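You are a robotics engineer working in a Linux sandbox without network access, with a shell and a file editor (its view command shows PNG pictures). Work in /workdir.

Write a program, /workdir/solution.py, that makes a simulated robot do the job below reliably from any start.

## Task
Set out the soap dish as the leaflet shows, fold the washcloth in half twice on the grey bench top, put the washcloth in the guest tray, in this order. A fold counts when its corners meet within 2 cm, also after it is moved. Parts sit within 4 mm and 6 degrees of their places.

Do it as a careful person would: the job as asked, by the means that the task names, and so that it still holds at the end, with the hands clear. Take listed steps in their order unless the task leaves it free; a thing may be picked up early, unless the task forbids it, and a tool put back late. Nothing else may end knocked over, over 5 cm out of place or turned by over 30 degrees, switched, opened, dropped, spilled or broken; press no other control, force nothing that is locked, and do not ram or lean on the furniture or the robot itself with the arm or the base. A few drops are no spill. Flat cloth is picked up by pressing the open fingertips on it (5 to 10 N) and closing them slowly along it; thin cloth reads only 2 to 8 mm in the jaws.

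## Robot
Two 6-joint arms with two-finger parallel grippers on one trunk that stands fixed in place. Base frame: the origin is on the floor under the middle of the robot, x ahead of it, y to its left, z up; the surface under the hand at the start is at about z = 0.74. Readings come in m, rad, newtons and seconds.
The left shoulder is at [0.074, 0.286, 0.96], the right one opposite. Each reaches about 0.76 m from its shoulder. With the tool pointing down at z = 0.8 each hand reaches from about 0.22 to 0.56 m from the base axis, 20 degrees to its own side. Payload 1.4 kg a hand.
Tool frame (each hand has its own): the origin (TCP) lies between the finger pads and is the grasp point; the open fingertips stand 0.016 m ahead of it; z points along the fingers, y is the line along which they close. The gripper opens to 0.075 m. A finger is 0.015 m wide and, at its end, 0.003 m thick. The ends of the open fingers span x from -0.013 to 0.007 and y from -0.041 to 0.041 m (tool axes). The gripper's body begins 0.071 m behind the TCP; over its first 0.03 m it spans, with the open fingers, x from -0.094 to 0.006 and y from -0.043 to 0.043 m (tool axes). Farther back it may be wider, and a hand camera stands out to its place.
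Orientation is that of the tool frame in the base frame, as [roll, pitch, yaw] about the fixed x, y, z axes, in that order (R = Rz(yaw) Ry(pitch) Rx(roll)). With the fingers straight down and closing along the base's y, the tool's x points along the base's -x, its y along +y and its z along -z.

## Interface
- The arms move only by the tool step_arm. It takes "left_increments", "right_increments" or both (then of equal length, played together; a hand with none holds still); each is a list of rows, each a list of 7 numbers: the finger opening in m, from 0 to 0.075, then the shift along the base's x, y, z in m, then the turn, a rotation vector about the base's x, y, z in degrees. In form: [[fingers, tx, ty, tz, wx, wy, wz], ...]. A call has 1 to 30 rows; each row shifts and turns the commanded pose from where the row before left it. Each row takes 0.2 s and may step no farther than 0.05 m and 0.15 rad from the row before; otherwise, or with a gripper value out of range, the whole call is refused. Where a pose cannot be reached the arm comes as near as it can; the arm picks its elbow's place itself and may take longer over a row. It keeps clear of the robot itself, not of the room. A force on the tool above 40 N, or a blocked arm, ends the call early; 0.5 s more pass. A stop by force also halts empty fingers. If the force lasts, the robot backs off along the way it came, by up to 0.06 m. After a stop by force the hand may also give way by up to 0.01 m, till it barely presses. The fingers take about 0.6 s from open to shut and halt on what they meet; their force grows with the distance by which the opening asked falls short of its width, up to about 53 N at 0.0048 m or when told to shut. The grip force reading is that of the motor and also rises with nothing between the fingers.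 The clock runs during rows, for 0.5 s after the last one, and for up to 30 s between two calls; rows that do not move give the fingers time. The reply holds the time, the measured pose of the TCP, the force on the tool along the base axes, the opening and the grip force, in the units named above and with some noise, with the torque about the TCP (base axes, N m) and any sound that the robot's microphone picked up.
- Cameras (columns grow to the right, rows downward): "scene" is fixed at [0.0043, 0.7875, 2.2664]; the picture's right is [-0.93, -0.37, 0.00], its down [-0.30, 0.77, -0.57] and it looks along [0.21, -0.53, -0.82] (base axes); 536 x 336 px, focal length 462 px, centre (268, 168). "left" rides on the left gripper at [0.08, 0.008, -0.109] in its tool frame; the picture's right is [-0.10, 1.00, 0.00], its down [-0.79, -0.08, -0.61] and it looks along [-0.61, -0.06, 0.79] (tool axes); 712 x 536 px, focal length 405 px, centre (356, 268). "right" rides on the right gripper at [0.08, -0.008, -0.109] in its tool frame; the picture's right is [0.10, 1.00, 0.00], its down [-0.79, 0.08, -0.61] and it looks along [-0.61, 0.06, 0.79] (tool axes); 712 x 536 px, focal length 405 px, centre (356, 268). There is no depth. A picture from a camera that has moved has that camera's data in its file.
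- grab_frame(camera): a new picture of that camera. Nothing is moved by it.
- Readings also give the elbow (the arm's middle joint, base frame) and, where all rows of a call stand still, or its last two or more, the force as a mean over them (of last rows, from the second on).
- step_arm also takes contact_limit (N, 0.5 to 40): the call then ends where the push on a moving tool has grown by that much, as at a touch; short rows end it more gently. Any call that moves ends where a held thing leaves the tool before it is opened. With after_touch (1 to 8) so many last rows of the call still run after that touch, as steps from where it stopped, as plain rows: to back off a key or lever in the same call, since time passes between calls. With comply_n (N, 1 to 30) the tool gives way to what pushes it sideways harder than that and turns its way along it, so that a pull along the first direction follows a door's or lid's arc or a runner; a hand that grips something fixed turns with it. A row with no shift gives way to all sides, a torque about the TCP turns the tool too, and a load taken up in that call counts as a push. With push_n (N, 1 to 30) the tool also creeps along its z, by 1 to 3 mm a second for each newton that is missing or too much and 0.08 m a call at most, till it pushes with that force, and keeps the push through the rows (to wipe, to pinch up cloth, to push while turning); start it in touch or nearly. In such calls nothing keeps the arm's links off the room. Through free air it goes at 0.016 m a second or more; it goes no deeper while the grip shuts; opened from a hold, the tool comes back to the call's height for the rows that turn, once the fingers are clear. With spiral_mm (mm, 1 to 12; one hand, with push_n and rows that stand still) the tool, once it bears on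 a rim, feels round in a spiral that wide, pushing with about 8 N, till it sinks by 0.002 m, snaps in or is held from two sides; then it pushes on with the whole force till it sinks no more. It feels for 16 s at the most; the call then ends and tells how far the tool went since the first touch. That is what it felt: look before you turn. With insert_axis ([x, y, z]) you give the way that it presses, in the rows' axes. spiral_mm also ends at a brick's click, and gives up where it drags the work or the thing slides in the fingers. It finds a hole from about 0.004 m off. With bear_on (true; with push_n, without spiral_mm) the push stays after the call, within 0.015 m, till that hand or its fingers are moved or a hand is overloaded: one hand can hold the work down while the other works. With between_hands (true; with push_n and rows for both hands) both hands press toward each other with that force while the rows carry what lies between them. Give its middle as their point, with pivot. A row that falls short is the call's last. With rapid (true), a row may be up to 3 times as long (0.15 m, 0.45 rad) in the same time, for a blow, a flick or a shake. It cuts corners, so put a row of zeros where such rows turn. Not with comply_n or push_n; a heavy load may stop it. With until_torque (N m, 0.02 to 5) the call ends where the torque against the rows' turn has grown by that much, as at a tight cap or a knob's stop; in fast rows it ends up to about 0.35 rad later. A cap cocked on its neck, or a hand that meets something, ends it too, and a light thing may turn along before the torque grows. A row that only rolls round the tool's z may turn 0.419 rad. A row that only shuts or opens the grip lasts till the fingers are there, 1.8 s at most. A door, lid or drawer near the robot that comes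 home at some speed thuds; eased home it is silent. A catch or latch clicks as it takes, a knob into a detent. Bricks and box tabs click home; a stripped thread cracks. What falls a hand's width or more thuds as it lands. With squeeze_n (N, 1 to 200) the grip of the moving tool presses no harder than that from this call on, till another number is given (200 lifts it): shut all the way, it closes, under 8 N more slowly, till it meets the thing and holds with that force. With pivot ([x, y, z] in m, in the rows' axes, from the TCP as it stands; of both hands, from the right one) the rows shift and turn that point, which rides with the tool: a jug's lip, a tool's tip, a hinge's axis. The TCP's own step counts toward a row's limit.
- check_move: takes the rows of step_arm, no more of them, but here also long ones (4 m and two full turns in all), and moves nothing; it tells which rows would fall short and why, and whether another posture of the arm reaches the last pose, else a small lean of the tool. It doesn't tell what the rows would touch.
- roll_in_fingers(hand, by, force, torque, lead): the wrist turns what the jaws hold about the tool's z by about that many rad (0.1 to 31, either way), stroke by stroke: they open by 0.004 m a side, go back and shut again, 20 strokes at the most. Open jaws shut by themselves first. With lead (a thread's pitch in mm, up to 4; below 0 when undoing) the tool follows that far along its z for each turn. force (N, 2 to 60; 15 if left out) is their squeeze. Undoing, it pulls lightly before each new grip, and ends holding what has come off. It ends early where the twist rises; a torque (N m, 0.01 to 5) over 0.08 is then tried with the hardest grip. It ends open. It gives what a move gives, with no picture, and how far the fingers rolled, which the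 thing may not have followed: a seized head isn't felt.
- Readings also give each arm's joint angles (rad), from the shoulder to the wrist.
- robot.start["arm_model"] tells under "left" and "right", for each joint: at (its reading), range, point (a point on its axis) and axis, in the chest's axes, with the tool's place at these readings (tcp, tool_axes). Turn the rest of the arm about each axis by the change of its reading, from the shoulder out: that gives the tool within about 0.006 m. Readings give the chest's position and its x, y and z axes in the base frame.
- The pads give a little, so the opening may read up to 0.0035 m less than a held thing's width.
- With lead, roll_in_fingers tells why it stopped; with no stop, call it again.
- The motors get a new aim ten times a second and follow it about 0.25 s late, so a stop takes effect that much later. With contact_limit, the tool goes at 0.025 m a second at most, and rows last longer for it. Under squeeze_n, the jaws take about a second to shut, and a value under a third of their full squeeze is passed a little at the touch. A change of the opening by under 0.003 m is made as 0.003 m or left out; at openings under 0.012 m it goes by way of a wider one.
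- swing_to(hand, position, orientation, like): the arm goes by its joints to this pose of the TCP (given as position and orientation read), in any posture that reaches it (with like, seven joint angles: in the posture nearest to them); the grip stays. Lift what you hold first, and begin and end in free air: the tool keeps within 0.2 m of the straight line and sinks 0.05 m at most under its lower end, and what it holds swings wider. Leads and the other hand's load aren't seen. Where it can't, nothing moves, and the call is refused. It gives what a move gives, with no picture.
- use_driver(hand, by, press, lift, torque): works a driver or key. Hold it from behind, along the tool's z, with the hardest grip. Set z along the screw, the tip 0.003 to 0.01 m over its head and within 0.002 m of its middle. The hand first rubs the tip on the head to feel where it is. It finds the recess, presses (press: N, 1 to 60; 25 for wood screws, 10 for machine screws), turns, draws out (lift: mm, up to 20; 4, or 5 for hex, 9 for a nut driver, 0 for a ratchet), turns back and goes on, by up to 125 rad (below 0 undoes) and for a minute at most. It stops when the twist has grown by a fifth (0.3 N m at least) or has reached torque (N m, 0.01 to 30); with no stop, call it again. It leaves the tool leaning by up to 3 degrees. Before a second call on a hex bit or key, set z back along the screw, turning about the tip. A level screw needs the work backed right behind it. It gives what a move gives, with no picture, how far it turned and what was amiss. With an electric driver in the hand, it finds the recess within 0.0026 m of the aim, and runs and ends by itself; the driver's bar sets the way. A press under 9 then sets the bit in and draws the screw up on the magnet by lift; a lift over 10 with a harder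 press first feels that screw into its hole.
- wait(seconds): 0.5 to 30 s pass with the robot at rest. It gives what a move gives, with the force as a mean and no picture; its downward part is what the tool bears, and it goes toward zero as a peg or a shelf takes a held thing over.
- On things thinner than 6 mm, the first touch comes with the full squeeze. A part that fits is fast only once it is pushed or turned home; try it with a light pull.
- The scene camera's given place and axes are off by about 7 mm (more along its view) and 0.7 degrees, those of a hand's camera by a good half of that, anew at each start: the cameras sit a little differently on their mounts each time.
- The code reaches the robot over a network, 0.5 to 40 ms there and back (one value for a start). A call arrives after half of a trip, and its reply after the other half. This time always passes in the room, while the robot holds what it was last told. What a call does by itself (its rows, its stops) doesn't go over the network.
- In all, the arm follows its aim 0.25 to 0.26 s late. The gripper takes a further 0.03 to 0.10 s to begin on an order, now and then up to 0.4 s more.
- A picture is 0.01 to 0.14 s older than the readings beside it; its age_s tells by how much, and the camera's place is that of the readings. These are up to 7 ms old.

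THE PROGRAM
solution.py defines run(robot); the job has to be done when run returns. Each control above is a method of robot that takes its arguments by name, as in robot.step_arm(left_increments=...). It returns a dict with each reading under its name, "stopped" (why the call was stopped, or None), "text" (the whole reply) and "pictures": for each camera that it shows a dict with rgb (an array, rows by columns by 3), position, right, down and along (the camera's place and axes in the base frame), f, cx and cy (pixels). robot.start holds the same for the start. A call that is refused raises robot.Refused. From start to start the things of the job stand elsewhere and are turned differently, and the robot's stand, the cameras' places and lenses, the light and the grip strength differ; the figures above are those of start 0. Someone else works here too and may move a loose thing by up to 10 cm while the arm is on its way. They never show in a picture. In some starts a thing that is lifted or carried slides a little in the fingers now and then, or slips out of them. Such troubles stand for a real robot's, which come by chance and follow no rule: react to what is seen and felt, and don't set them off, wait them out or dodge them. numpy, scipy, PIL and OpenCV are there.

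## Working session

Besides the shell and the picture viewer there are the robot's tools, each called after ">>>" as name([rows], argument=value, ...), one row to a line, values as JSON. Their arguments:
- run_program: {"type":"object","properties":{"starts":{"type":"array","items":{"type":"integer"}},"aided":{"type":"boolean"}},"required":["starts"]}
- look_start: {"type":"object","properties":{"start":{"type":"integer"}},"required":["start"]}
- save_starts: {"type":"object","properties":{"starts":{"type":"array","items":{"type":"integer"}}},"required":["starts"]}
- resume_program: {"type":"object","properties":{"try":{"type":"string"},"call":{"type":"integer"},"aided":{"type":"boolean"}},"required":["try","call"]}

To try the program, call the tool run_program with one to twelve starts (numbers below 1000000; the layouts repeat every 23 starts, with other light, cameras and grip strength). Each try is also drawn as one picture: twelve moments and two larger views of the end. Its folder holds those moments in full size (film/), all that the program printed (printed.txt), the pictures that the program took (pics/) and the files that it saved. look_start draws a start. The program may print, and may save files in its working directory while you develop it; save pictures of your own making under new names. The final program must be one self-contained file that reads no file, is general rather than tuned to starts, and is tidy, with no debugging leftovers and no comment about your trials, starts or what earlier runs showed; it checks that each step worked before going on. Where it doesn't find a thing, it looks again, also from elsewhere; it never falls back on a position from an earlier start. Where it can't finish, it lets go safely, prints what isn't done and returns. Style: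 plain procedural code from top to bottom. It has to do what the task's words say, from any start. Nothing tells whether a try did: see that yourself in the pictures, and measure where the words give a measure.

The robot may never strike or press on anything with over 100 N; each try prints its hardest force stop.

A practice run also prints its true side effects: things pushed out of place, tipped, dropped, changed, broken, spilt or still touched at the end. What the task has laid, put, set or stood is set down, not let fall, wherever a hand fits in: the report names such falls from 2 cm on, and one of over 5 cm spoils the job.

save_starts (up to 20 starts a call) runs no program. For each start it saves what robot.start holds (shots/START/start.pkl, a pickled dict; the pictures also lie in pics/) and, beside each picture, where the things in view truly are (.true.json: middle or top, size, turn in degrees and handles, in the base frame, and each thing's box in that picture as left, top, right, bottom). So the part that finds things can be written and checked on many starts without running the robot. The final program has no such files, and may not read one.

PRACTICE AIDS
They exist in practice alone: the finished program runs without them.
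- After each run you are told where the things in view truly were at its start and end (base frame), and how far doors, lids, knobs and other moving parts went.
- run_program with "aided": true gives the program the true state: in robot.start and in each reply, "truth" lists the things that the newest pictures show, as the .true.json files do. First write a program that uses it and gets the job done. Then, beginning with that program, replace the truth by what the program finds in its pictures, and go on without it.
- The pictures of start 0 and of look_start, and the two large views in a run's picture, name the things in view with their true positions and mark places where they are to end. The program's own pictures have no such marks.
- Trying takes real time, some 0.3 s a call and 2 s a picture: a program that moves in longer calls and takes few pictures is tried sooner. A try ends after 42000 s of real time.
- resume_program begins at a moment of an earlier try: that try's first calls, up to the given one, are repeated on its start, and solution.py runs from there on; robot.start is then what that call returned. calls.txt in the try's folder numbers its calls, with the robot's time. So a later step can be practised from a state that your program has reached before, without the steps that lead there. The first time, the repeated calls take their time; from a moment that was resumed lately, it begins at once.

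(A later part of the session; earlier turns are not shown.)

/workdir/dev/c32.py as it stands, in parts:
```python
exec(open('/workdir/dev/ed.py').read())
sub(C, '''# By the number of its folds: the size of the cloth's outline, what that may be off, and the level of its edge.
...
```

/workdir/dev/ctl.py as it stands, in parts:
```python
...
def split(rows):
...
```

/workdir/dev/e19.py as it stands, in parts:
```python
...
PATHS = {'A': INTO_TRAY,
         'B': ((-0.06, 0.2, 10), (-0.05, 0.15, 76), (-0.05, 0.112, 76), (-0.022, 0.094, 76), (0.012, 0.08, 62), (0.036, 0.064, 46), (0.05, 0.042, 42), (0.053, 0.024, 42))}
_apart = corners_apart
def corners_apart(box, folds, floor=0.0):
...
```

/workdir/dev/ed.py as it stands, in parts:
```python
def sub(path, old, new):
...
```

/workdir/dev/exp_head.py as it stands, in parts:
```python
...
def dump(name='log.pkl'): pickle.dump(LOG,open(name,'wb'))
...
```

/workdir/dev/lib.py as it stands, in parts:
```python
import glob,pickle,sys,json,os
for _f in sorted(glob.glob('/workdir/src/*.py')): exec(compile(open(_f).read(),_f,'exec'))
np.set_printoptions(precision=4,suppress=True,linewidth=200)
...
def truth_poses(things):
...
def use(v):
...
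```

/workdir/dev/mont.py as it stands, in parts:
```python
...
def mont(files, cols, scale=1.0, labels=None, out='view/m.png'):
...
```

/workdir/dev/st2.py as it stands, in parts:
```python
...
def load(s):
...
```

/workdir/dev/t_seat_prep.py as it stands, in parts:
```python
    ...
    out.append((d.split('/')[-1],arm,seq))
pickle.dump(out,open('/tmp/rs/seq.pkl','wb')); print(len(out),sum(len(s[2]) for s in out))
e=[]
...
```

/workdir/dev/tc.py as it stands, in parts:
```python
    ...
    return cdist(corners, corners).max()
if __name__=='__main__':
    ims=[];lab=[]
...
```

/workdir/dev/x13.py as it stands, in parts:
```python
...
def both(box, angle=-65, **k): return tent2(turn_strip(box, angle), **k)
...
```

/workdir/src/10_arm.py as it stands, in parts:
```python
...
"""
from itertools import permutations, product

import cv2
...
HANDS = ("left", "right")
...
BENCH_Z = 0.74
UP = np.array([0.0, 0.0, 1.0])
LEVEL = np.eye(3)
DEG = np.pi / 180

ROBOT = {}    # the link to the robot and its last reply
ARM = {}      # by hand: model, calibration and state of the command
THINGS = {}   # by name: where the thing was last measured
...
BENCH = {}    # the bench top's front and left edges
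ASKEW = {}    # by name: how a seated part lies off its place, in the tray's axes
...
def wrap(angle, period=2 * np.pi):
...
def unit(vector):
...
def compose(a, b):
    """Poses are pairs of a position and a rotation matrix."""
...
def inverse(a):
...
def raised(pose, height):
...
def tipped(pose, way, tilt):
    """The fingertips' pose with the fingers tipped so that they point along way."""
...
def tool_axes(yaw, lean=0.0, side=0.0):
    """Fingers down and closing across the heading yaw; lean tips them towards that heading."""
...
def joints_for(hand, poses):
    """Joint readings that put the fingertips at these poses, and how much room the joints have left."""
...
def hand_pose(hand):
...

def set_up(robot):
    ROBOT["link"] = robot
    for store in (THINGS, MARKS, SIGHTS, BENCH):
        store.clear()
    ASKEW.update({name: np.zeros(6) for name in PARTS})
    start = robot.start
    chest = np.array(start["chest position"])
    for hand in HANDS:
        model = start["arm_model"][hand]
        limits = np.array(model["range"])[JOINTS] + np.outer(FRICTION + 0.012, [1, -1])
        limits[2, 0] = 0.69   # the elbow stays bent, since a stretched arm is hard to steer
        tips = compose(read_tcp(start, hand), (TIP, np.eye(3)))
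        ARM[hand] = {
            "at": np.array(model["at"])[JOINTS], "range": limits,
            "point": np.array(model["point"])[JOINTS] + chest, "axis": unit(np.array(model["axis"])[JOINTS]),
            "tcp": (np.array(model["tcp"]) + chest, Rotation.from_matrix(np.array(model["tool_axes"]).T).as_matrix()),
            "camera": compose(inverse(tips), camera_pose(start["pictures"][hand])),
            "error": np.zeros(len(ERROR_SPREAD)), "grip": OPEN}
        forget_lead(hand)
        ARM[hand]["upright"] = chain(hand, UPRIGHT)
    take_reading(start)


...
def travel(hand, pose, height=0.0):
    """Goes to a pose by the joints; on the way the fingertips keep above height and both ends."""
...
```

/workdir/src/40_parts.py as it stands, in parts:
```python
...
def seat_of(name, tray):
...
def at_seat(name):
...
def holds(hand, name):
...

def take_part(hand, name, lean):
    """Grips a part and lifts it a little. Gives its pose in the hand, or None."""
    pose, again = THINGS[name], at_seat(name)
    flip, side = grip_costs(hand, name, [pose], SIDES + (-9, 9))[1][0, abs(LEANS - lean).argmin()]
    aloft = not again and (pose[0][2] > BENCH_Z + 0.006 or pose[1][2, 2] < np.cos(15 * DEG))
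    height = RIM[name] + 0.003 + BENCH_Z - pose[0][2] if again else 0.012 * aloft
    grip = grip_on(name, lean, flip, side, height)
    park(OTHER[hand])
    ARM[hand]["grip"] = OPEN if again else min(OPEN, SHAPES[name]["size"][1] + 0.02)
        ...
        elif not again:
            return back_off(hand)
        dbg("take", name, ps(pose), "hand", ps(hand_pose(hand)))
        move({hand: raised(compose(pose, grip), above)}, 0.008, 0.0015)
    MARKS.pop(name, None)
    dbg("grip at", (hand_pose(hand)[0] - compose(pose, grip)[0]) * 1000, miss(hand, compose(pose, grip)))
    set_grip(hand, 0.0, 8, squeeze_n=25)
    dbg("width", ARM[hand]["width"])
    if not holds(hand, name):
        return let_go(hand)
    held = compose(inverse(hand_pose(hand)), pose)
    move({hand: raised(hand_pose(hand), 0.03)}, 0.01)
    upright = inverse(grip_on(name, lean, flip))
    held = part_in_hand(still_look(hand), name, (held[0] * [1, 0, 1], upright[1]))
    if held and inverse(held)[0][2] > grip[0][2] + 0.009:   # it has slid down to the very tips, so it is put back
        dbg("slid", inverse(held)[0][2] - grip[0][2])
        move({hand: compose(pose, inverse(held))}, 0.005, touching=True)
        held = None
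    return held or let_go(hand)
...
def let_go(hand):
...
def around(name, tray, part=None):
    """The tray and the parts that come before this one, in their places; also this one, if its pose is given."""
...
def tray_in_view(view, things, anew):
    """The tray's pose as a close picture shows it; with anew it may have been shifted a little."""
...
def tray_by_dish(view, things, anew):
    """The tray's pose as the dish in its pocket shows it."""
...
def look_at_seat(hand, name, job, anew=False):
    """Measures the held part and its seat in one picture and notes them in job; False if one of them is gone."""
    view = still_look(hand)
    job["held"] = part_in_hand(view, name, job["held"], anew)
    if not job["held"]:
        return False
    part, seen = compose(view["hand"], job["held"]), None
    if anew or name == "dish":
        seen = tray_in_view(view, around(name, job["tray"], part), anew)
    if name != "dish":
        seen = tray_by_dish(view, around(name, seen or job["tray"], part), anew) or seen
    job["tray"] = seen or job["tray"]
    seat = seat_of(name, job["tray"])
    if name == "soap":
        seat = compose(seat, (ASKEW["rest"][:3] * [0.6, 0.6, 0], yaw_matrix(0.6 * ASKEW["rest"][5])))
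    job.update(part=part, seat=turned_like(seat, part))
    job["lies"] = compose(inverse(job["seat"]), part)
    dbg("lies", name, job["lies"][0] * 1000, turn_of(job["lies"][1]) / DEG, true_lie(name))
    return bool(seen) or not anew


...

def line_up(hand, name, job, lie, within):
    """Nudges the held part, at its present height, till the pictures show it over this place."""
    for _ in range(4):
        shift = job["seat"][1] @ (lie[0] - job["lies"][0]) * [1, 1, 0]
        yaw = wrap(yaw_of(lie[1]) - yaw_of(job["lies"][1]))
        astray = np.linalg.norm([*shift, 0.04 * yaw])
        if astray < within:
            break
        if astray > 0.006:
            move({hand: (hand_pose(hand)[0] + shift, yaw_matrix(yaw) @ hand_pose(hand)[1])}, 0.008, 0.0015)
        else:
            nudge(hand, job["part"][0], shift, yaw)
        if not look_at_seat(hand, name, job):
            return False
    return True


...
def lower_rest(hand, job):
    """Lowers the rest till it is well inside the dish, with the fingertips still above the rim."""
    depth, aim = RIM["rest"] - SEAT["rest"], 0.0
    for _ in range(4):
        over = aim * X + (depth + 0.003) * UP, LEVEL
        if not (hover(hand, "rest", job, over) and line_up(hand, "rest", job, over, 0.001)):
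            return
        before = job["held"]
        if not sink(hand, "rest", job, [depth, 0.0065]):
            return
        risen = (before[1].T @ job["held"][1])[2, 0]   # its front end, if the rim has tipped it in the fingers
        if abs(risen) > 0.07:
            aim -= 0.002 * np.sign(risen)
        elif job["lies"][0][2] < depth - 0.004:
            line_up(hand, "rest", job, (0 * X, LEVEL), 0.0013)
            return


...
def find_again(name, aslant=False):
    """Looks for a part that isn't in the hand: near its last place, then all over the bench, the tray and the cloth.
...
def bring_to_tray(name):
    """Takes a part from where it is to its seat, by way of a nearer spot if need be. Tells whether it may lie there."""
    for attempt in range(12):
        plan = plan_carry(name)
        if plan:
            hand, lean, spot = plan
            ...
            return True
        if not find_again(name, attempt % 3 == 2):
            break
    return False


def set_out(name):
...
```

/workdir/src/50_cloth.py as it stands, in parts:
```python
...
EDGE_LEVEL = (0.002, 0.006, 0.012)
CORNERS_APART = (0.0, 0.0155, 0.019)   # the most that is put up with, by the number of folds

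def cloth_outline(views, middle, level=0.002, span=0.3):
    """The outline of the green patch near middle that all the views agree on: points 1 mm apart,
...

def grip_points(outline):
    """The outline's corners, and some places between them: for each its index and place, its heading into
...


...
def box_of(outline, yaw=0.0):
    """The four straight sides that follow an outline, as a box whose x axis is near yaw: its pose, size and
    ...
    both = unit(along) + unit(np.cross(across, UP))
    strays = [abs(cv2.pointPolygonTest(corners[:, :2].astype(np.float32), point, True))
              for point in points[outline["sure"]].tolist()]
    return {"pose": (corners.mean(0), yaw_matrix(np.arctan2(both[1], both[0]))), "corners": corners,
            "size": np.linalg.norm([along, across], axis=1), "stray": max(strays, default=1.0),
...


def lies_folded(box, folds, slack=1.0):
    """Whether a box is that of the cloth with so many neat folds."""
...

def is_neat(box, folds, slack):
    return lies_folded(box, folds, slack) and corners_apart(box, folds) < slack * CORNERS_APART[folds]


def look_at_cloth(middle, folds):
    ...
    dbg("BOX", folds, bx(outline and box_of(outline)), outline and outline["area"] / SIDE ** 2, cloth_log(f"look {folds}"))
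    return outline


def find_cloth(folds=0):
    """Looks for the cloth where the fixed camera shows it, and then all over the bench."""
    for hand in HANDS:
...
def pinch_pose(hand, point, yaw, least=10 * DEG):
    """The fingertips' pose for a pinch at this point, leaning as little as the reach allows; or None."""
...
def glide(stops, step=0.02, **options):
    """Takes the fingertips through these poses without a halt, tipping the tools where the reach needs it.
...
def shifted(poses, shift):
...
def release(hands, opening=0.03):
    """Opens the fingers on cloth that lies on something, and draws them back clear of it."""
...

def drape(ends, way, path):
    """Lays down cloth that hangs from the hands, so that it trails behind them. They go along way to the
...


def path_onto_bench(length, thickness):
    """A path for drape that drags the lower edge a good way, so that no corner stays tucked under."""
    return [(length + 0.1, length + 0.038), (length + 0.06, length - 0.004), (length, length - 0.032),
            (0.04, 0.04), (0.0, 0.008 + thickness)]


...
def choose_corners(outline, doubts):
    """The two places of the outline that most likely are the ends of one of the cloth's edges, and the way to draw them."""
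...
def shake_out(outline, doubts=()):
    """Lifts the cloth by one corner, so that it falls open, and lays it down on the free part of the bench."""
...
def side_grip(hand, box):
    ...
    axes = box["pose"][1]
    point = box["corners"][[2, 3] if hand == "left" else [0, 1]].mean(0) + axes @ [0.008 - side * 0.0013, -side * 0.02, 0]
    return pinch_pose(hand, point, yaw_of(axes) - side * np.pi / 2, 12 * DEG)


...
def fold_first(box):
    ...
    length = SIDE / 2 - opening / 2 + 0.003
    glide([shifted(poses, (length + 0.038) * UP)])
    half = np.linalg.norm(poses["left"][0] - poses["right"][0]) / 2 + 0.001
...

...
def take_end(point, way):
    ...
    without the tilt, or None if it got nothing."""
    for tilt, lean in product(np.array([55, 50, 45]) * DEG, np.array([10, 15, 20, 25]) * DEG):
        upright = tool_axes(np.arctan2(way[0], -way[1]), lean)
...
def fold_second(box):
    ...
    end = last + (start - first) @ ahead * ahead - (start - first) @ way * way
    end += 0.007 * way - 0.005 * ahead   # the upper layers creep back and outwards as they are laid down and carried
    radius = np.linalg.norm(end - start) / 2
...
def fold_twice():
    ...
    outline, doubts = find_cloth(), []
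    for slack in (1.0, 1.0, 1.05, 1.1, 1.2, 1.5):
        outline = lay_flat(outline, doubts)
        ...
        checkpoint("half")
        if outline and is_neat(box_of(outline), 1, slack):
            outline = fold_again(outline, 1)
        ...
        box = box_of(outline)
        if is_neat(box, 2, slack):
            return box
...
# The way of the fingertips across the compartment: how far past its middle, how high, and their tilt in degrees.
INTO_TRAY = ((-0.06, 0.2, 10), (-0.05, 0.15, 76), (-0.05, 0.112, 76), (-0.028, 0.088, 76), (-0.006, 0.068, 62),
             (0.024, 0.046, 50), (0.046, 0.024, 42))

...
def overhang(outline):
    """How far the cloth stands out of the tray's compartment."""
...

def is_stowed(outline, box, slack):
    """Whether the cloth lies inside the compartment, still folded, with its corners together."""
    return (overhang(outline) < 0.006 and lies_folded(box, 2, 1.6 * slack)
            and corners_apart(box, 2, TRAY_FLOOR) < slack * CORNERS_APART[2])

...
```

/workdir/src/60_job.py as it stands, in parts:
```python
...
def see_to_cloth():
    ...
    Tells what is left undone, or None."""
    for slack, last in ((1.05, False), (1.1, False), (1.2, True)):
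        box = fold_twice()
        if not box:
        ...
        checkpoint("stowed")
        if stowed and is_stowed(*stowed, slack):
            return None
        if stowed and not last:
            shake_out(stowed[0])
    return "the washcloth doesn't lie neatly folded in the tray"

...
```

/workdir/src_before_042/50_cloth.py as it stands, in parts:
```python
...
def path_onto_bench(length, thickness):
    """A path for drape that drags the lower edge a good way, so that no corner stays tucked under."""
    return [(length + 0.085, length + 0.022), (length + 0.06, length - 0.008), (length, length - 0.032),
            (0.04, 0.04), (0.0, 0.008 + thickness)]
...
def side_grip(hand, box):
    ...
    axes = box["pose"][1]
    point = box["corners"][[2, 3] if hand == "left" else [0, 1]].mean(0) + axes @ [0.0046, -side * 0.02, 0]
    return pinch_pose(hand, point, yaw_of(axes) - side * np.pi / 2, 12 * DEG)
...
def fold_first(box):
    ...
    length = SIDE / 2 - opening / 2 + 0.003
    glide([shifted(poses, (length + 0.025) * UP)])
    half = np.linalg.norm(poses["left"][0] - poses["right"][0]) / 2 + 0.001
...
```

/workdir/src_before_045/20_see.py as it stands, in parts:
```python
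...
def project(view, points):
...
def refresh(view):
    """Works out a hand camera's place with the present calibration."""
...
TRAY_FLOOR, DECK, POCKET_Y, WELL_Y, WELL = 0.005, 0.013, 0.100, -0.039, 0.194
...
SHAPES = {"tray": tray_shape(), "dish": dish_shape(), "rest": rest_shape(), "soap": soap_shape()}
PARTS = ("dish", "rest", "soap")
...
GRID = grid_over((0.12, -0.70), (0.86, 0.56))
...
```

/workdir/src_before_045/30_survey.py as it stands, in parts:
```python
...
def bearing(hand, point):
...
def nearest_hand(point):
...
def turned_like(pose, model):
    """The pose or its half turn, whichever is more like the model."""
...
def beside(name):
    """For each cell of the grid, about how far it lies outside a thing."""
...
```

```bash
cd /workdir/dev; cat > t_seat.py <<'E'
from lib import *
def dbg(*a): pass
import lib; lib.dbg=dbg
for _f in sorted(glob.glob('/workdir/src/*.py')): exec(compile(open(_f).read(),_f,'exec'))
DATA=pickle.load(open('/tmp/rs/seq.pkl','rb'))
CUR={}
def still_look(hand): return CUR['v']
def true_lie(n): return ''
def view_of(v):
    rgb=cv2.imread(v['file'])[...,::-1].copy()
    w=dict(v,rgb=rgb,log=np.log(cv2.GaussianBlur(rgb.astype(np.float32),(0,0),0.8)+6))
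    for h in HANDS: ARM[h]['error']=v['error'][h]; ARM[h]['camera']=v['mount'][h]; ARM[h]['q']=v['qs'][h]; ARM[h]['width']=v['widths'][h]
    THINGS.clear(); THINGS.update(v['things'])
    return refresh(w)
HELD={}
if os.path.exists('/tmp/rs/held.pkl'): HELD=pickle.load(open('/tmp/rs/held.pkl','rb'))
_pih=part_in_hand
def part_in_hand(view,name,held,thorough=True):
    k=(CUR['run'],view['n'])
    if k not in HELD: HELD[k]=_pih(view,name,held,thorough)
    return HELD[k]
def replay(f,only=None,verbose=False):
    res=[]
    for name,arm,seq in DATA:
        if only and not any(o in name for o in only): continue
        ARM.clear(); ARM.update(arm); CUR['run']=name; ASKEW.update({n:np.zeros(6) for n in PARTS}); job=None; trip=0
        for v in seq:
            w=CUR['v']=view_of(v); T=truth_poses(list(v['truth'].values()))
            if v['anew']:
                trip+=1; job={'tray':v['things']['tray'],'held':compose(inverse(w['hand']),v['things']['rest'])}
            if trip>1: break
            if job is None: continue
            f('right','rest',job,v['anew'])
            if not job['held']: break
            m=job['part'][0]-job['seat'][0]; t=T['rest'][0]-T['dish'][0]-0.004*UP
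            ax=job['seat'][1]*np.sign(job['seat'][1][:,0]@-w['hand'][1][:,0]); e=(m-t)@ax*1000
            res.append((name,v['n'],*e[:2],(m-t)[2]*1000,t[2]*1000))
            if verbose: print(name,v['n'],(t@ax*1000).round(1),e.round(1),job.get('note',''))
    pickle.dump(HELD,open('/tmp/rs/held.pkl','wb'))
    return res
def report(tag,res):
    e=np.array([r[2:] for r in res]); low=e[(e[:,3]<22)&(e[:,3]>11)]
    print(tag,len(low),'med',np.median(low[:,:3],0).round(1),'p50/80/95/max x',np.percentile(abs(low[:,0]),[50,80,95,100]).round(1),'y',np.percentile(abs(low[:,1]),[50,80,95,100]).round(1))
    low=e[e[:,3]<=11]
    print('   inside',len(low),'med',np.median(low[:,:3],0).round(1),'x',np.percentile(abs(low[:,0]),[50,80,95,100]).round(1),'y',np.percentile(abs(low[:,1]),[50,80,95,100]).round(1))
    bad={}
    for r in res:
        if r[5]<22 and (abs(r[2])>2.8 or abs(r[3])>2): bad.setdefault(r[0][:3]+'/'+r[0][9:],[]).append(f'{r[2]:.0f},{r[3]:.0f}@{r[5]:.0f}')
    print('   bad',bad)
if __name__=='__main__':
    import time; t=time.time(); report('now',replay(look_at_seat)); print(time.time()-t)
E
python3 t_seat.py
```

```text
now 134 med [1.  0.3 0.8] p50/80/95/max x [ 1.1  2.  13.7 45.1] y [0.4 0.8 1.7 3.1]
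   inside 118 med [ 0.9 -0.   0.5] x [ 1.1  2.1 43.3 53.3] y [0.4 0.9 4.2 9.4]
   bad {'042/111': ['4,0@0', '4,0@0'], '042/94': ['3,1@14'], '042/98': ['6,1@7', '3,1@10', '3,0@12', '6,1@11', '3,1@12', '4,-0@1', '4,-0@1'], '043/115': ['15,0@14', '13,-0@14', '15,-0@13', '18,1@11', '25,3@11', '34,2@11', '32,-0@10', '36,-3@11', '45,1@12', '46,-2@1', '42,-4@10', '43,-3@9', '53,-9@9', '53,-9@9', '43,-9@9', '49,-9@0', '50,-9@0', '53,-8@1'], '043/117': ['-6,0@14', '-5,-0@14', '-5,-0@14', '-5,-1@14', '-5,-1@14', '-6,-1@1', '-5,-1@1'], '043/118': ['2,2@15'], '044/138': ['4,1@17'], '045/143': ['3,1@16', '2,2@12', '0,2@12']}
129.84936571121216
```

```bash
cd /workdir/dev; cat > t_seat2.py <<'E'
exec(open('t_seat.py').read().split("if __name__")[0])
def variant(mode):
    def f(hand,name,job,anew=False):
        view = still_look(hand)
        job["held"] = part_in_hand(view, name, job["held"], anew)
        if not job["held"]: return False
        part=compose(view["hand"], job["held"])
        if mode=='fallback':
            seen = tray_in_view(view, around(name, job["tray"], part), anew) if anew else None
            seen = tray_by_dish(view, around(name, seen or job["tray"], part), anew) or seen
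            if not seen and not anew:
                seen = tray_in_view(view, around(name, job["tray"], part), False)
                job['note']=f'tray {bool(seen)}'
            else: job['note']=''
        if mode=='both':
            seen = tray_in_view(view, around(name, job["tray"], part), anew)
            by = tray_by_dish(view, around(name, seen or job["tray"], part), anew)
            d=by and seen and compose(inverse(seat_of(name,seen)),seat_of(name,by))[0]
            job['note']=f'tray {bool(seen)} dish {bool(by)} {d if d is None else (d*1000).round(1)}'
            if by and (not seen or abs(d[1])<0.003): seen=by
        job["tray"] = seen or job["tray"]
        job.update(part=part, seat=turned_like(seat_of(name, job["tray"]), part))
    return f
m=sys.argv[1]
replay(variant(m),['143','117'],True)
report(m,replay(variant(m)))
E
python3 t_seat2.py fallback > /tmp/a.txt 2>&1 & python3 t_seat2.py both > /tmp/b.txt 2>&1; wait; cat /tmp/a.txt /tmp/b.txt; cd ..; for d in runs/04[2-5]_*; do grep "lies rest" $d/dbg.txt | awk '{gsub(/[\[\]]/," "); printf "%.0f ", $6}' ; echo; done | grep -v '^$' | cut -c1-70 | paste - - | column -t -s $'\t'
```

```text
043_start117 594 [-7.5 -0.  44.8] [-3.6 -0.1  5.8] 
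043_start117 600 [ 5.9 -1.7 25.2] [-4.6 -0.6  3.4] tray True
043_start117 603 [ 4.   0.3 14.2] [-4.2 -0.5  3.1] tray True
043_start117 606 [ 4.   0.3 14.1] [0.2 0.1 3.1] 
043_start117 609 [ 4.   0.3 14.1] [-0.1  0.1  3.1] 
043_start117 612 [ 4.   0.3 14.1] [ 0.2 -0.2  2.7] 
043_start117 615 [ 1.8  0.2 14.1] [ 0.2 -0.6  3.7] 
043_start117 620 [ 2.7 -0.7  1.1] [-0.9 -1.   4.1] 
043_start117 623 [-0. -0.  1.] [ 0.3 -1.7  5.1] 
045_start143 216 [-0.5  3.  48. ] [ 0.8 -0.5 -0.5] 
045_start143 219 [ 0.6  0.2 33. ] [ 1.1 -0.1 -1.3] 
045_start143 223 [-1.8 -1.6 16. ] [-0.  -0.7  0.4] tray True
045_start143 226 [-2.8 -1.8 16. ] [ 0.8 -0.3  1.3] 
045_start143 236 [-1.2 -3.5 12. ] [ 0.3  0.6 -0.3] 
045_start143 239 [-1.2 -3.4 12. ] [-0.2 -0.7  0.9] tray True
045_start143 242 [-1.2 -3.4 12. ] [ 0.8 -0.9  0.6] tray True
045_start143 245 [-1.1 -3.4 12. ] [ 0.3 -0.9  1. ] tray True
045_start143 248 [-1.1 -3.3 12. ] [ 0.2 -0.7  1.3] tray True
fallback 134 med [0.9 0.2 0.8] p50/80/95/max x [ 1.   1.8 13.7 43.5] y [0.4 0.8 1.1 3.2]
   inside 118 med [ 0.9 -0.   0.5] x [ 1.   2.  42.6 52.3] y [0.4 0.8 2.7 8.9]
   bad {'042/111': ['4,0@0', '4,0@0'], '042/98': ['6,1@7', '3,1@10', '3,0@12', '6,1@11', '3,1@12', '4,-0@1', '4,-0@1'], '043/115': ['15,0@14', '13,-0@14', '17,-0@13', '20,1@11', '25,3@11', '35,1@11', '33,-0@10', '36,-3@11', '44,2@12', '44,-0@1', '42,-2@10', '42,-2@9', '52,-9@9', '52,-9@9', '42,-9@9', '48,-9@0', '49,-6@0', '52,-5@1'], '043/117': ['-4,-0@14'], '044/138': ['4,1@17']}
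043_start117 594 [-7.5 -0.  44.8] [-3.6 -0.1  5.8] tray True dish False None
043_start117 600 [ 5.9 -1.7 25.2] [-4.6 -0.6  3.4] tray True dish False None
043_start117 603 [ 4.   0.3 14.1] [0.2 0.1 3.1] tray True dish True [-4.4 -0.6 -0. ]
043_start117 606 [ 4.   0.3 14.1] [0.1 0.1 3. ] tray True dish True [ 1.5 -0.6  0.2]
043_start117 609 [ 4.1  0.3 14.1] [ 0.1 -0.   2.8] tray True dish True [-3.2 -0.5 -0.1]
043_start117 612 [ 4.1  0.3 14.1] [ 0.3 -0.2  2.3] tray True dish True [-2.9 -0.6 -0.1]
043_start117 615 [ 1.9  0.1 14. ] [ 0.4 -0.8  2.8] tray True dish True [-2.3 -0.5  0.3]
043_start117 620 [ 2.7 -0.7  1.1] [-0.9 -1.1  3.1] tray True dish True [-2.3 -0.4  0.1]
043_start117 623 [-0. -0.  1.] [ 0.3 -1.8  4.4] tray False dish True None
045_start143 216 [-0.5  3.  48. ] [ 0.8 -0.5 -0.5] tray True dish True [-2.8 -0.5  0.6]
045_start143 219 [ 0.6  0.2 33. ] [-0.4 -0.8 -0.6] tray True dish False None
045_start143 223 [-1.8 -1.5 16. ] [ 0.2 -0.3  1.2] tray True dish True [-0.8 -0.4 -0.5]
045_start143 226 [-2.7 -1.8 16. ] [ 1.  -0.5  1.6] tray True dish True [-0.8 -0.3 -0.5]
045_start143 236 [-1.2 -3.4 12. ] [ 1.1 -0.5  0.5] tray True dish False None
045_start143 239 [-1.1 -3.4 12. ] [-0.7  0.1  1.2] tray True dish True [ 0.9 -0.8  0. ]
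045_start143 242 [-1.1 -3.4 12. ] [-0.6 -0.3  0.8] tray True dish True [ 1.3 -0.7  0.1]
045_start143 245 [-1.1 -3.3 12. ] [ 0.5 -0.9  1.1] tray True dish False None
045_start143 248 [-1.1 -3.3 12. ] [-0.5 -0.4  2.1] tray True dish True [ 0.4 -0.4 -0.6]
both 134 med [1.  0.2 0.8] p50/80/95/max x [ 1.   1.7 14.  43.5] y [0.4 0.7 1.1 3.2]
   inside 118 med [ 1.  -0.   0.5] x [ 1.   1.9 42.4 52.5] y [0.4 0.8 3.6 8.9]
   bad {'042/111': ['4,0@0', '4,0@0'], '042/98': ['6,1@7', '3,1@10', '3,1@12', '5,1@11', '3,1@12', '4,-0@1', '4,-0@1'], '043/115': ['15,-0@14', '14,-1@14', '16,-0@13', '19,1@11', '24,3@11', '33,3@11', '31,1@10', '35,-2@11', '43,2@12', '44,-1@1', '42,-3@10', '42,-2@9', '52,-9@9', '52,-9@9', '42,-8@9', '48,-9@0', '49,-8@0', '52,-8@1'], '044/132': ['4,-0@19'], '044/138': ['4,1@17']}bash: column: command not found
```

```bash
cd /workdir; for d in runs/04[2-5]_*; do grep "lies rest" $d/dbg.txt | sed -E 's/.*lies rest \[ *([^]]*)\].*TRUE \[ *([^]]*)\].*/\1 \2/' | awk '{printf "%.0f/%.0f ", $3,$6}' ; echo; done | grep -v '^$' | cut -c1-80 | paste - - ; grep -h "\] width" runs/04[2-5]_*/dbg.txt | awk '{printf "%.4f\n", $3}' | sort | uniq -c | awk '{printf "%s:%s ", $2,$1}'
```

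```text
51/52 30/28 19/17 7/6 	49/47 30/27 19/16 7/4 6/4 7/4 7/4 
50/50 31/31 17/17 7/6 	49/49 31/31 16/16 7/8 
51/52 33/30 20/20 6/6 6/5 6/6 6/6 6/5 	49/43 32/26 18/7 2/0 1/0 1/0 1/0 1/0 
53/51 30/28 16/14 15/13 15/13 5/4 5/4 6/4 	50/51 32/31 19/18 17/18 6/7 7/7 7/7 7/7 2/8 
41/41 29/29 18/18 8/8 8/8 8/8 8/8 8/8 	50/50 31/31 18/18 8/5 17/10 16/11 16/11 18/14 16/13 7/3 6/2 8/2 7/2 6/1 
48/49 30/30 17/15 17/15 17/16 6/7 19/10 20/12 19/11 24/12 19/12 7/1 7/1 7/1 7/1 	41/40 29/29 18/15 17/14 18/14 14/13 10/11 21/11 19/11 22/10 24/11 24/12 12/1 21/
44/43 30/29 19/19 18/19 18/19 18/19 6/0 16/16 16/16 13/14 16/16 6/6 6/6 6/7 	51/45 30/25 18/14 18/14 18/14 18/14 19/14 6/1 7/1 
50/51 31/30 17/15 6/5 6/5 6/4 6/4 	50/50 31/29 17/15 17/16 17/15 17/16 7/7 
48/48 31/31 16/17 5/6 	51/50 30/29 18/16 17/16 17/16 16/16 16/16 6/6 8/7 8/8 8/8 
49/50 30/30 19/18 8/7 	52/53 33/31 19/18 7/3 15/14 7/8 7/8 8/8 8/8 8/8 
47/47 31/32 19/20 19/20 18/17 17/17 17/17 6/7 	49/50 30/30 16/15 16/16 15/15 6/6 
51/50 32/30 17/16 8/7 8/7 	49/48 31/29 17/16 7/5 7/5 
52/52 33/31 16/14 17/14 16/14 5/4 5/4 	50/50 30/30 17/17 17/17 17/17 17/17 7/6 
49/48 30/30 17/18 7/6 	46/46 35/31 20/19 15/14 15/14 16/14 16/14 5/4 5/4 
53/52 31/31 17/15 16/15 7/7 7/7 	51/51 32/30 18/16 18/17 7/7 48/44 30/27 17/14 17/14 14/13 16/13 15/13 15/13 15/1
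51/51 32/29 15/15 17/15 18/16 9/6 	48/47 31/30 17/16 17/16 17/16 18/16 6/6 6/5 
42/41 30/29 16/17 16/16 8/8 8/8 8/7 8/7 8/6 44/42 31/28 17/14 8/7 	43/44 33/33 16/16 15/16 13/13 15/15 16/15 16/16 7/7 
46/42 31/31 18/18 17/18 17/18 17/18 4/3 4/3 6/5 7/5 7/6 	49/50 31/30 16/17 16/17 6/8 
47/48 33/33 17/16 17/16 10/12 11/12 11/12 11/12 11/12 50/49 31/28 17/16 7/8 7/8 	50/50 27/27 20/19 20/19 19/18 19/18 6/6 
50/50 31/31 19/19 19/19 19/19 7/7 7/7 	51/51 31/31 17/17 6/5 
52/53 32/28 17/15 17/15 15/13 6/4 50/51 34/31 18/17 17/15 14/13 14/13 14/13 5/2 	47/49 30/32 18/20 19/19 18/19 7/8 8/8 
50/50 31/30 22/17 20/15 17/15 16/14 17/15 5/5 	52/52 32/30 16/14 1/0 1/0 
0.0000:1 0.0024:1 0.0414:1 0.0415:1 0.0416:28 0.0417:24 0.0418:36 0.0419:1 0.0421:1 0.0423:2 0.0426:1 0.0428:1 0.0461:1 0.0462:2 0.0463:3 0.0464:21 0.0465:24 0.0466:29 0.0467:14 0.0468:4 0.0469:1 0.0473:1 0.0487:1 0.0499:1 0.0506:1 0.0516:1 0.0570:1 0.0571:5 0.0572:28 0.0573:35 0.0574:27 0.0575:6 0.0576:4 0.0577:1 0.0578:2 0.0579:1 0.0580:2 0.0582:2 0.0586:1 0.0588:1 0.0589:1 0.0592:1 0.0605:2 0.0608:1 0.0623:1 
```

```bash
cd /workdir; for s in 139 141 146 145 142 148 149; do echo "== $s"; grep -h -E "CORNERS (quarter|left shut|propped|right shut|hanging|laid|stowed)|ways" runs/045_start$s/dbg.txt | sed -E 's/^\[[0-9]+\] (CORNERS )?//' | cut -c1-110; done
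```

```text
== 139
quarter x [-8,-1,5,3] y [1,0,-8,6] z [3,9,15,24] xy 16 top 30 w 0.0 0.0
left shut x [-8,-1,6,2] y [1,0,-8,6] z [3,9,15,24] xy 17 top 33 w 0.0076 0.0
propped x [-8,-1,9,0] y [-1,-2,-6,8] z [3,8,17,24] xy 18 top 88 w 0.0076 0.07
right shut x [-6,1,6,-1] y [0,-3,-6,8] z [23,29,37,38] xy 15 top 38 w 0.0076 0.0087
hanging x [-4,1,5,-2] y [-6,-4,-1,11] z [220,226,233,225] xy 17 top 233 w 0.0395 0.0087
ways [54, 2, 57, 55] tray yaw 91
laid x [-8,1,7,0] y [-5,-3,-1,9] z [39,43,52,49] xy 16 top 52 w 0.0395 0.0087
stowed x [-9,-3,6,5] y [-4,-7,-3,14] z [8,14,21,29] xy 23 top 40 w 0.0395 0.0
== 141
quarter x [0,5,-4,-1] y [5,10,-15,-1] z [4,8,15,21] xy 27 top 32 w 0.0 0.0
left shut x [-1,5,-4,-1] y [5,10,-15,0] z [3,8,15,21] xy 27 top 40 w 0.0076 0.0
propped x [1,6,-2,-5] y [4,9,-15,1] z [4,7,20,24] xy 25 top 99 w 0.0076 0.0695
right shut x [0,7,-3,-3] y [2,6,-11,4] z [15,18,38,35] xy 20 top 40 w 0.0076 0.0083
hanging x [1,7,-4,-4] y [-7,-2,1,9] z [209,211,235,225] xy 16 top 235 w 0.0396 0.0083
ways [0, 35, 34, 50] tray yaw -164
laid x [-2,2,1,-1] y [-4,-3,-4,10] z [25,30,53,49] xy 13 top 55 w 0.0396 0.0079
stowed x [0,6,-4,-2] y [1,2,-11,8] z [8,14,23,27] xy 19 top 34 w 0.0396 0.0
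== 146
quarter x [2,7,-2,-6] y [5,5,-10,1] z [3,9,15,24] xy 17 top 31 w 0.0 0.0
left shut x [1,6,-2,-6] y [5,5,-10,1] z [3,9,16,24] xy 17 top 44 w 0.0077 0.0
propped x [3,5,0,-7] y [3,3,-9,2] z [3,9,17,25] xy 13 top 100 w 0.0077 0.0698
right shut x [-1,6,-1,-5] y [1,0,-7,5] z [13,21,34,34] xy 13 top 44 w 0.0077 0.0087
hanging x [2,7,-3,-6] y [-8,-2,0,10] z [218,226,241,232] xy 19 top 241 w 0.0397 0.0087
ways [42, 4, 28, 38] tray yaw 92
laid x [0,6,-5,-1] y [-3,0,-5,8] z [23,34,48,46] xy 14 top 54 w 0.0397 0.0087
stowed x [0,5,-1,-3] y [2,-3,-6,8] z [8,15,21,27] xy 14 top 33 w 0.0397 0.0
== 145
quarter x [-5,10,-12,7] y [6,6,-11,1] z [9,10,14,19] xy 27 top 43 w 0.0 0.0
left shut x [-4,10,-11,6] y [5,6,-12,0] z [9,11,13,19] xy 28 top 47 w 0.0084 0.0
propped x [-4,13,-11,3] y [4,6,-13,2] z [9,9,19,20] xy 31 top 105 w 0.0084 0.0695
right shut x [-4,13,-11,2] y [3,6,-11,4] z [28,21,37,37] xy 29 top 47 w 0.0084 0.009
hanging x [-3,16,-13,1] y [-2,5,-8,5] z [222,219,236,231] xy 32 top 236 w 0.0403 0.009
ways [43, 17, 0, 33] tray yaw 86
laid x [-4,12,-10,3] y [4,-3,-8,6] z [43,29,56,51] xy 22 top 59 w 0.0403 0.009
stowed x [-4,11,-10,3] y [-3,3,-8,7] z [13,14,20,26] xy 24 top 36 w 0.0403 0.0
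== 142
quarter x [13,-10,-10,5] y [5,-3,-3,1] z [3,10,16,22] xy 24 top 46 w 0.0 0.0
left shut x [13,-9,-10,5] y [6,-3,-3,2] z [3,10,16,22] xy 25 top 50 w 0.0081 0.0
propped x [12,-10,-7,4] y [5,-4,-4,2] z [3,15,23,24] xy 24 top 107 w 0.0081 0.0691
right shut x [10,-8,-8,4] y [5,-4,-5,3] z [21,32,36,36] xy 21 top 49 w 0.0081 0.0089
hanging x [12,-8,-9,4] y [1,-3,-2,5] z [217,225,229,228] xy 21 top 229 w 0.04 0.0086
ways [59, 1, 9, 49] tray yaw 78
laid x [8,-9,-5,6] y [2,-2,-4,4] z [37,48,53,51] xy 17 top 55 w 0.04 0.0086
stowed x [11,-10,-8,6] y [4,-5,-4,6] z [8,15,22,27] xy 22 top 38 w 0.04 0.0
== 148
quarter x [-8,9,7,-9] y [-6,8,-2,-1] z [8,10,17,26] xy 22 top 46 w 0.0 0.0
left shut x [-7,10,7,-9] y [-6,8,-2,-1] z [8,10,18,26] xy 22 top 51 w 0.0077 0.0
propped x [-11,14,5,-8] y [-6,7,-2,1] z [8,9,13,27] xy 27 top 109 w 0.0077 0.0699
right shut x [-11,0,14,-3] y [12,1,-6,-6] z [21,3,39,40] xy 31 top 50 w 0.0077 0.0088
hanging x [-6,-2,11,-4] y [8,-14,3,4] z [215,213,243,240] xy 22 top 243 w 0.0398 0.0088
ways [66, 1, 18, 53] tray yaw 74
laid x [-12,-1,13,0] y [10,-5,-4,-1] z [35,15,50,57] xy 28 top 57 w 0.0398 0.0087
stowed x [-7,13,2,-8] y [-9,8,-2,3] z [8,10,20,31] xy 25 top 34 w 0.0398 0.0
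== 149
quarter x [9,-15,6,0] y [8,-3,-2,-2] z [3,6,16,21] xy 26 top 28 w 0.0 0.0
left shut x [8,-14,7,0] y [9,-4,-2,-2] z [3,6,16,21] xy 26 top 37 w 0.0079 0.0
propped x [13,-17,8,-2] y [9,-6,-1,-2] z [3,8,13,21] xy 34 top 91 w 0.0077 0.0698
right shut x [10,-20,10,0] y [3,6,-5,-5] z [5,21,26,36] xy 32 top 44 w 0.0077 0.0086
hanging x [-2,-15,12,6] y [-26,10,3,13] z [205,214,229,231] xy 40 top 236 w 0.0396 0.0084
ways [50, 51, 1, 53] tray yaw -3
laid x [7,-21,9,5] y [-5,6,-2,2] z [17,32,44,49] xy 32 top 63 w 0.0396 0.0086
stowed x [6,-15,8,2] y [8,-8,0,0] z [8,8,18,24] xy 27 top 33 w 0.0396 0.0
```

```bash
cd /workdir; cp -r src src_before_046; cat dev/ed.py; cat > /tmp/e.py <<'E'
exec(open('/workdir/dev/ed.py').read())
J='/workdir/src/60_job.py'
# --- first fold
sub(C,'axes @ [0.008 - side * 0.0013, -side * 0.02, 0]','axes @ [0.0046, -side * 0.02, 0]')
sub(C,'[(length + 0.1, length + 0.038), (length + 0.06, length - 0.004),','[(length + 0.085, length + 0.022), (length + 0.06, length - 0.008),')
sub(C,'(length + 0.038) * UP','(length + 0.025) * UP')
sub(C,'end += 0.007 * way - 0.005 * ahead','end += 0.006 * way - 0.005 * ahead')
sub(C,'product(np.array([55, 50, 45]) * DEG,','product(np.array(END_TILTS) * DEG,')
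sub(C,'CORNERS_APART = (','END_TILTS = (55, 50, 45)\nCORNERS_APART = (')
sub(C,'''(-0.028, 0.088, 76), (-0.006, 0.068, 62),
             (0.024, 0.046, 50), (0.046, 0.024, 42))''','''(-0.022, 0.094, 76), (0.012, 0.08, 62),
             (0.036, 0.064, 46), (0.05, 0.044, 42), (0.053, 0.031, 38))''')
# --- time
sub(A,'from itertools import permutations, product\n','import time\nfrom itertools import permutations, product\n')
sub(A,'DEG = np.pi / 180\n','DEG = np.pi / 180\nPATIENCE = 2.8 * 3600   # seconds after which the cloth isn\'t begun anew\n')
sub(A,'ROBOT = {}    # the link to the robot and its last reply','ROBOT = {}    # the link to the robot, its last reply and when the job began')
sub(A,'''def set_up(robot):
    ROBOT["link"] = robot
''','''def patience_used():
    return (time.monotonic() - ROBOT["began"]) / PATIENCE


def set_up(robot):
    ROBOT.update(link=robot, began=time.monotonic())
''')
sub(C,'''            return outline
        choice = choose_corners(outline, doubts)
''','''            return outline
        if patience_used() > 1.25:
            break
        choice = choose_corners(outline, doubts)
''')
sub(C,'''def is_neat(box, folds, slack):
    return lies_folded(box, folds, slack) and corners_apart(box, folds) < slack * CORNERS_APART[folds]
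''','''def will_do(box, folds, slack):
    """Whether the cloth has so many neat folds, or at least rough ones when it is too late to begin anew."""
    if lies_folded(box, folds, slack) and corners_apart(box, folds) < slack * CORNERS_APART[folds]:
        return True
    return patience_used() > 1 and lies_folded(box, folds, 2.0)
''')
sub(C,'if outline and is_neat(box_of(outline), 1, slack):','if outline and will_do(box_of(outline), 1, slack):')
sub(C,'if is_neat(box, 2, slack):','if will_do(box, 2, slack):')
sub(C,'for slack in (1.0, 1.0, 1.05, 1.1, 1.2, 1.5):','for slack in (1.0, 1.0, 1.0, 1.05, 1.05, 1.1, 1.2, 1.5):')
sub(C,'''def is_stowed(outline, box, slack):''','''def is_stowed(outline, box):''')
sub(C,'''    return (overhang(outline) < 0.006 and lies_folded(box, 2, 1.6 * slack)
            and corners_apart(box, 2, TRAY_FLOOR) < slack * CORNERS_APART[2])''','''    return overhang(outline) < 0.006 and lies_folded(box, 2, 1.7) and corners_apart(box, 2, TRAY_FLOOR) < 0.02''')
sub(J,'''    for slack, last in ((1.05, False), (1.1, False), (1.2, True)):
''','''    for tries_left in reversed(range(7)):
''')
sub(J,'''        if stowed and is_stowed(*stowed, slack):
            return None
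        if stowed and not last:
            shake_out(stowed[0])
''','''        if stowed and is_stowed(*stowed):
            return None
        if stowed and (not tries_left or patience_used() > 1):
            break
        if stowed:
            shake_out(stowed[0])
''')
# --- parts
sub(P,'''    part, seen = compose(view["hand"], job["held"]), None
    if anew or name == "dish":
        seen = tray_in_view(view, around(name, job["tray"], part), anew)
    if name != "dish":
        seen = tray_by_dish(view, around(name, seen or job["tray"], part), anew) or seen
''','''    part = compose(view["hand"], job["held"])
    seen = tray_in_view(view, around(name, job["tray"], part), anew)
    by_dish = name != "dish" and tray_by_dish(view, around(name, seen or job["tray"], part), anew)
    if by_dish and (not seen or abs(compose(inverse(seat_of(name, seen)), seat_of(name, by_dish))[0][1]) < 0.003):
        seen = by_dish   # unless it lies farther aside than its pocket lets it
''')
sub(P,'''def line_up(hand, name, job, lie, within):
    """Nudges the held part, at its present height, till the pictures show it over this place."""
    for _ in range(4):''','''def line_up(hand, name, job, lie, within, nudges=4):
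    """Nudges the held part, at its present height, till the pictures show it over this place."""
    for _ in range(nudges):''')
sub(P,'''        elif job["lies"][0][2] < depth - 0.004:
            line_up(hand, "rest", job, (0 * X, LEVEL), 0.0013)''','''        elif job["lies"][0][2] < depth - 0.005:
            line_up(hand, "rest", job, (0 * X, LEVEL), 0.0013, 2)''')
sub(P,'''    if not holds(hand, name):
        return let_go(hand)
    held = compose(inverse(hand_pose(hand)), pose)''','''    if not holds(hand, name) or (ARM[hand]["width"] > SHAPES[name]["size"][1] + 0.0005 and cloth_beside(view, name, pose)):
        return let_go(hand)
    held = compose(inverse(hand_pose(hand)), pose)''')
sub(P,'''def take_part(hand, name, lean):''','''def cloth_beside(view, name, pose):
    """The cloth's outline, if it lies where the fingers take hold of a part."""
    outline = view and cloth_outline([view], pose[0], 0.008)
    sides = pose[0] + np.outer([-1, 1], (SHAPES[name]["size"][1] / 2 + 0.005) * pose[1][:, 1])
    return outline if outline and depth_in(outline["points"], sides).max() > -0.012 else None


def take_part(hand, name, lean):''')
sub(P,'''        if not find_again(name, attempt % 3 == 2):
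            break
''','''        if not find_again(name, attempt % 3 == 2):
            break
        if not at_seat(name) and (attempt % 2 or THINGS[name][0][2] < BENCH_Z + 0.006):
            pull_cloth_from(name)
''')
sub(C,'''def grip_points(outline):''','''def depth_in(border, points):
    """How far these points lie inside a border; below zero if outside."""
    border = border[:, :2].astype(np.float32)
    return np.array([cv2.pointPolygonTest(border, point, True) for point in points[:, :2].tolist()])


def grip_points(outline):''')
sub(C,'''    strays = [abs(cv2.pointPolygonTest(corners[:, :2].astype(np.float32), point, True))
              for point in points[outline["sure"]].tolist()]
''','''    strays = abs(depth_in(corners, points[outline["sure"]]))
''')
sub(C,'''def drape(ends, way, path):''','''def pull_cloth_from(name):
    """Draws the cloth back from a part that has come to lie against it, so that the fingers don't take both."""
    position = THINGS[name][0] * [1, 1, 0] + BENCH_Z * UP
    hand = nearest_hand(position)
    ARM[hand]["grip"] = 0.0
    outline = cloth_beside(go_look(hand, position, 0.3, above=14 * DEG), name, THINGS[name])
    if not outline:
        return
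    cells = GRID[np.min([beside(thing) for thing in THINGS], axis=0) > 0.032]
    cells = cells[np.argsort(np.linalg.norm(cells - position[:2], axis=1))[:8000:4]]
    for cell in cells[depth_in(outline["points"], cells) > 0.015][::5]:
        point = np.r_[cell, BENCH_Z]
        away = unit(unit(point - position) + unit(outline["middle"] - position))
        yaw = bearing(hand, point)
        pose = pinch_pose(hand, point, yaw + wrap(np.arctan2(away[1], away[0]) - yaw, np.pi))
        if pose:
            dbg("pull cloth", name, position, point, away)
            ARM[hand]["grip"] = 0.04
            travel(hand, raised(pose, 0.06), 0.84)
            pinch({hand: pose})
            glide([shifted({hand: pose}, along * away + 0.03 * UP) for along in (0.01, 0.07)], 0.012)
            BENCH["taken"] |= np.linalg.norm(GRID - (point + 0.07 * away)[:2], axis=2) < 0.05
            return release([hand], 0.05)


def drape(ends, way, path):''')
E
python3 /tmp/e.py; cat > /tmp/t.py <<'E'
import sys; sys.path.insert(0,'/workdir/dev')
from lib import *
d='/workdir/runs/045_start140'
arm,vs=pickle.load(open(d+'/views.pkl','rb')); ARM.update(arm)
a,t,m,s,b,n,truth=pickle.load(open(d+'/state_survey.pkl','rb')); BENCH.update(b)
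files=[f for f in sorted(glob.glob(d+'/pics/*.png'),key=lambda f:int(os.path.basename(f).split('_')[0])) if not os.path.basename(f).startswith('000')]
def view_of(n):
    i=max(i for i,v in enumerate(vs) if v['n']<=n); v=vs[i]
    rgb=cv2.imread(files[i])[...,::-1].copy()
    w=dict(v,rgb=rgb,log=np.log(cv2.GaussianBlur(rgb.astype(np.float32),(0,0),0.8)+6)); use(v); THINGS.clear(); THINGS.update(v['things'])
    return refresh(w)
ims=[]
for n in (88,94,114,130,136,153,164,181,189):
    w=view_of(n); T=truth_poses(list(w['truth'].values())); THINGS['dish']=T['dish']
    o=cloth_beside(w,'dish',T['dish']); print(n,bool(o),o and o['middle'],T['dish'][0])
    if n in (153,181):
        go_look=lambda *a,**k: w; travel=lambda *a,**k:0; G=[]
        pinch=lambda p: G.append(p); glide=lambda s,*a: G.extend(s); release=lambda *a:0
        import time; t0=time.time(); pull_cloth_from('dish'); print(time.time()-t0)
        im=w['rgb'][...,::-1].copy()
        for g in G: cv2.circle(im,tuple(project(w,list(g.values())[0][0]*[1,1,0]+BENCH_Z*UP).astype(int).tolist()),5,(0,0,255),2)
        ims.append(im)
mont(ims,2,0.8,['153','181'],'/workdir/view/m.png')
for edge in (0.25,0.3,0.35,0.4):
    out=[]
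    for tilt in (55,62,70,78):
        way=-Y; ok=[]
        for lean in (10,15,20,25):
            g=tipped((np.array([0.42,edge+0.005,BENCH_Z+0.005]),tool_axes(np.arctan2(way[0],-way[1]),lean*DEG)),way,tilt*DEG)
            ok.append(round(float(joints_for('left',[g,(g[0]-0.05*way,g[1])])[1].min()),2))
        out.append((tilt,ok))
    print(edge,out)
E
python3 /tmp/t.py
```

```text
def sub(path, old, new):
    path = '/workdir/' + path; s = open(path).read(); assert s.count(old) == 1, (path, old[:60], s.count(old)); open(path, 'w').write(s.replace(old, new))
def cut(path, start, end, new):
    path = '/workdir/' + path; s = open(path).read(); i = s.index(start); j = s.index(end, i) if end else len(s); open(path, 'w').write(s[:i] + new + s[j:])
A, S, V, P, C = 'src/10_arm.py', 'src/20_see.py', 'src/30_survey.py', 'src/40_parts.py', 'src/50_cloth.py'Traceback (most recent call last):
  File "/tmp/e.py", line 47, in <module>
    sub(J,'''    for slack, last in ((1.05, False), (1.1, False), (1.2, True)):
    ~~~^^^^^^^^^^^^^^^^^^^^^^^^^^^^^^^^^^^^^^^^^^^^^^^^^^^^^^^^^^^^^^^^^^^^^^^^
    ''','''    for tries_left in reversed(range(7)):
    ^^^^^^^^^^^^^^^^^^^^^^^^^^^^^^^^^^^^^^^^^^^^^^^^
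    ''')
    ^^^^
  File "<string>", line 2, in sub
FileNotFoundError: [Errno 2] No such file or directory: '/workdir//workdir/src/60_job.py'
Traceback (most recent call last):
  File "/tmp/t.py", line 15, in <module>
    o=cloth_beside(w,'dish',T['dish']); print(n,bool(o),o and o['middle'],T['dish'][0])
      ^^^^^^^^^^^^
NameError: name 'cloth_beside' is not defined
```

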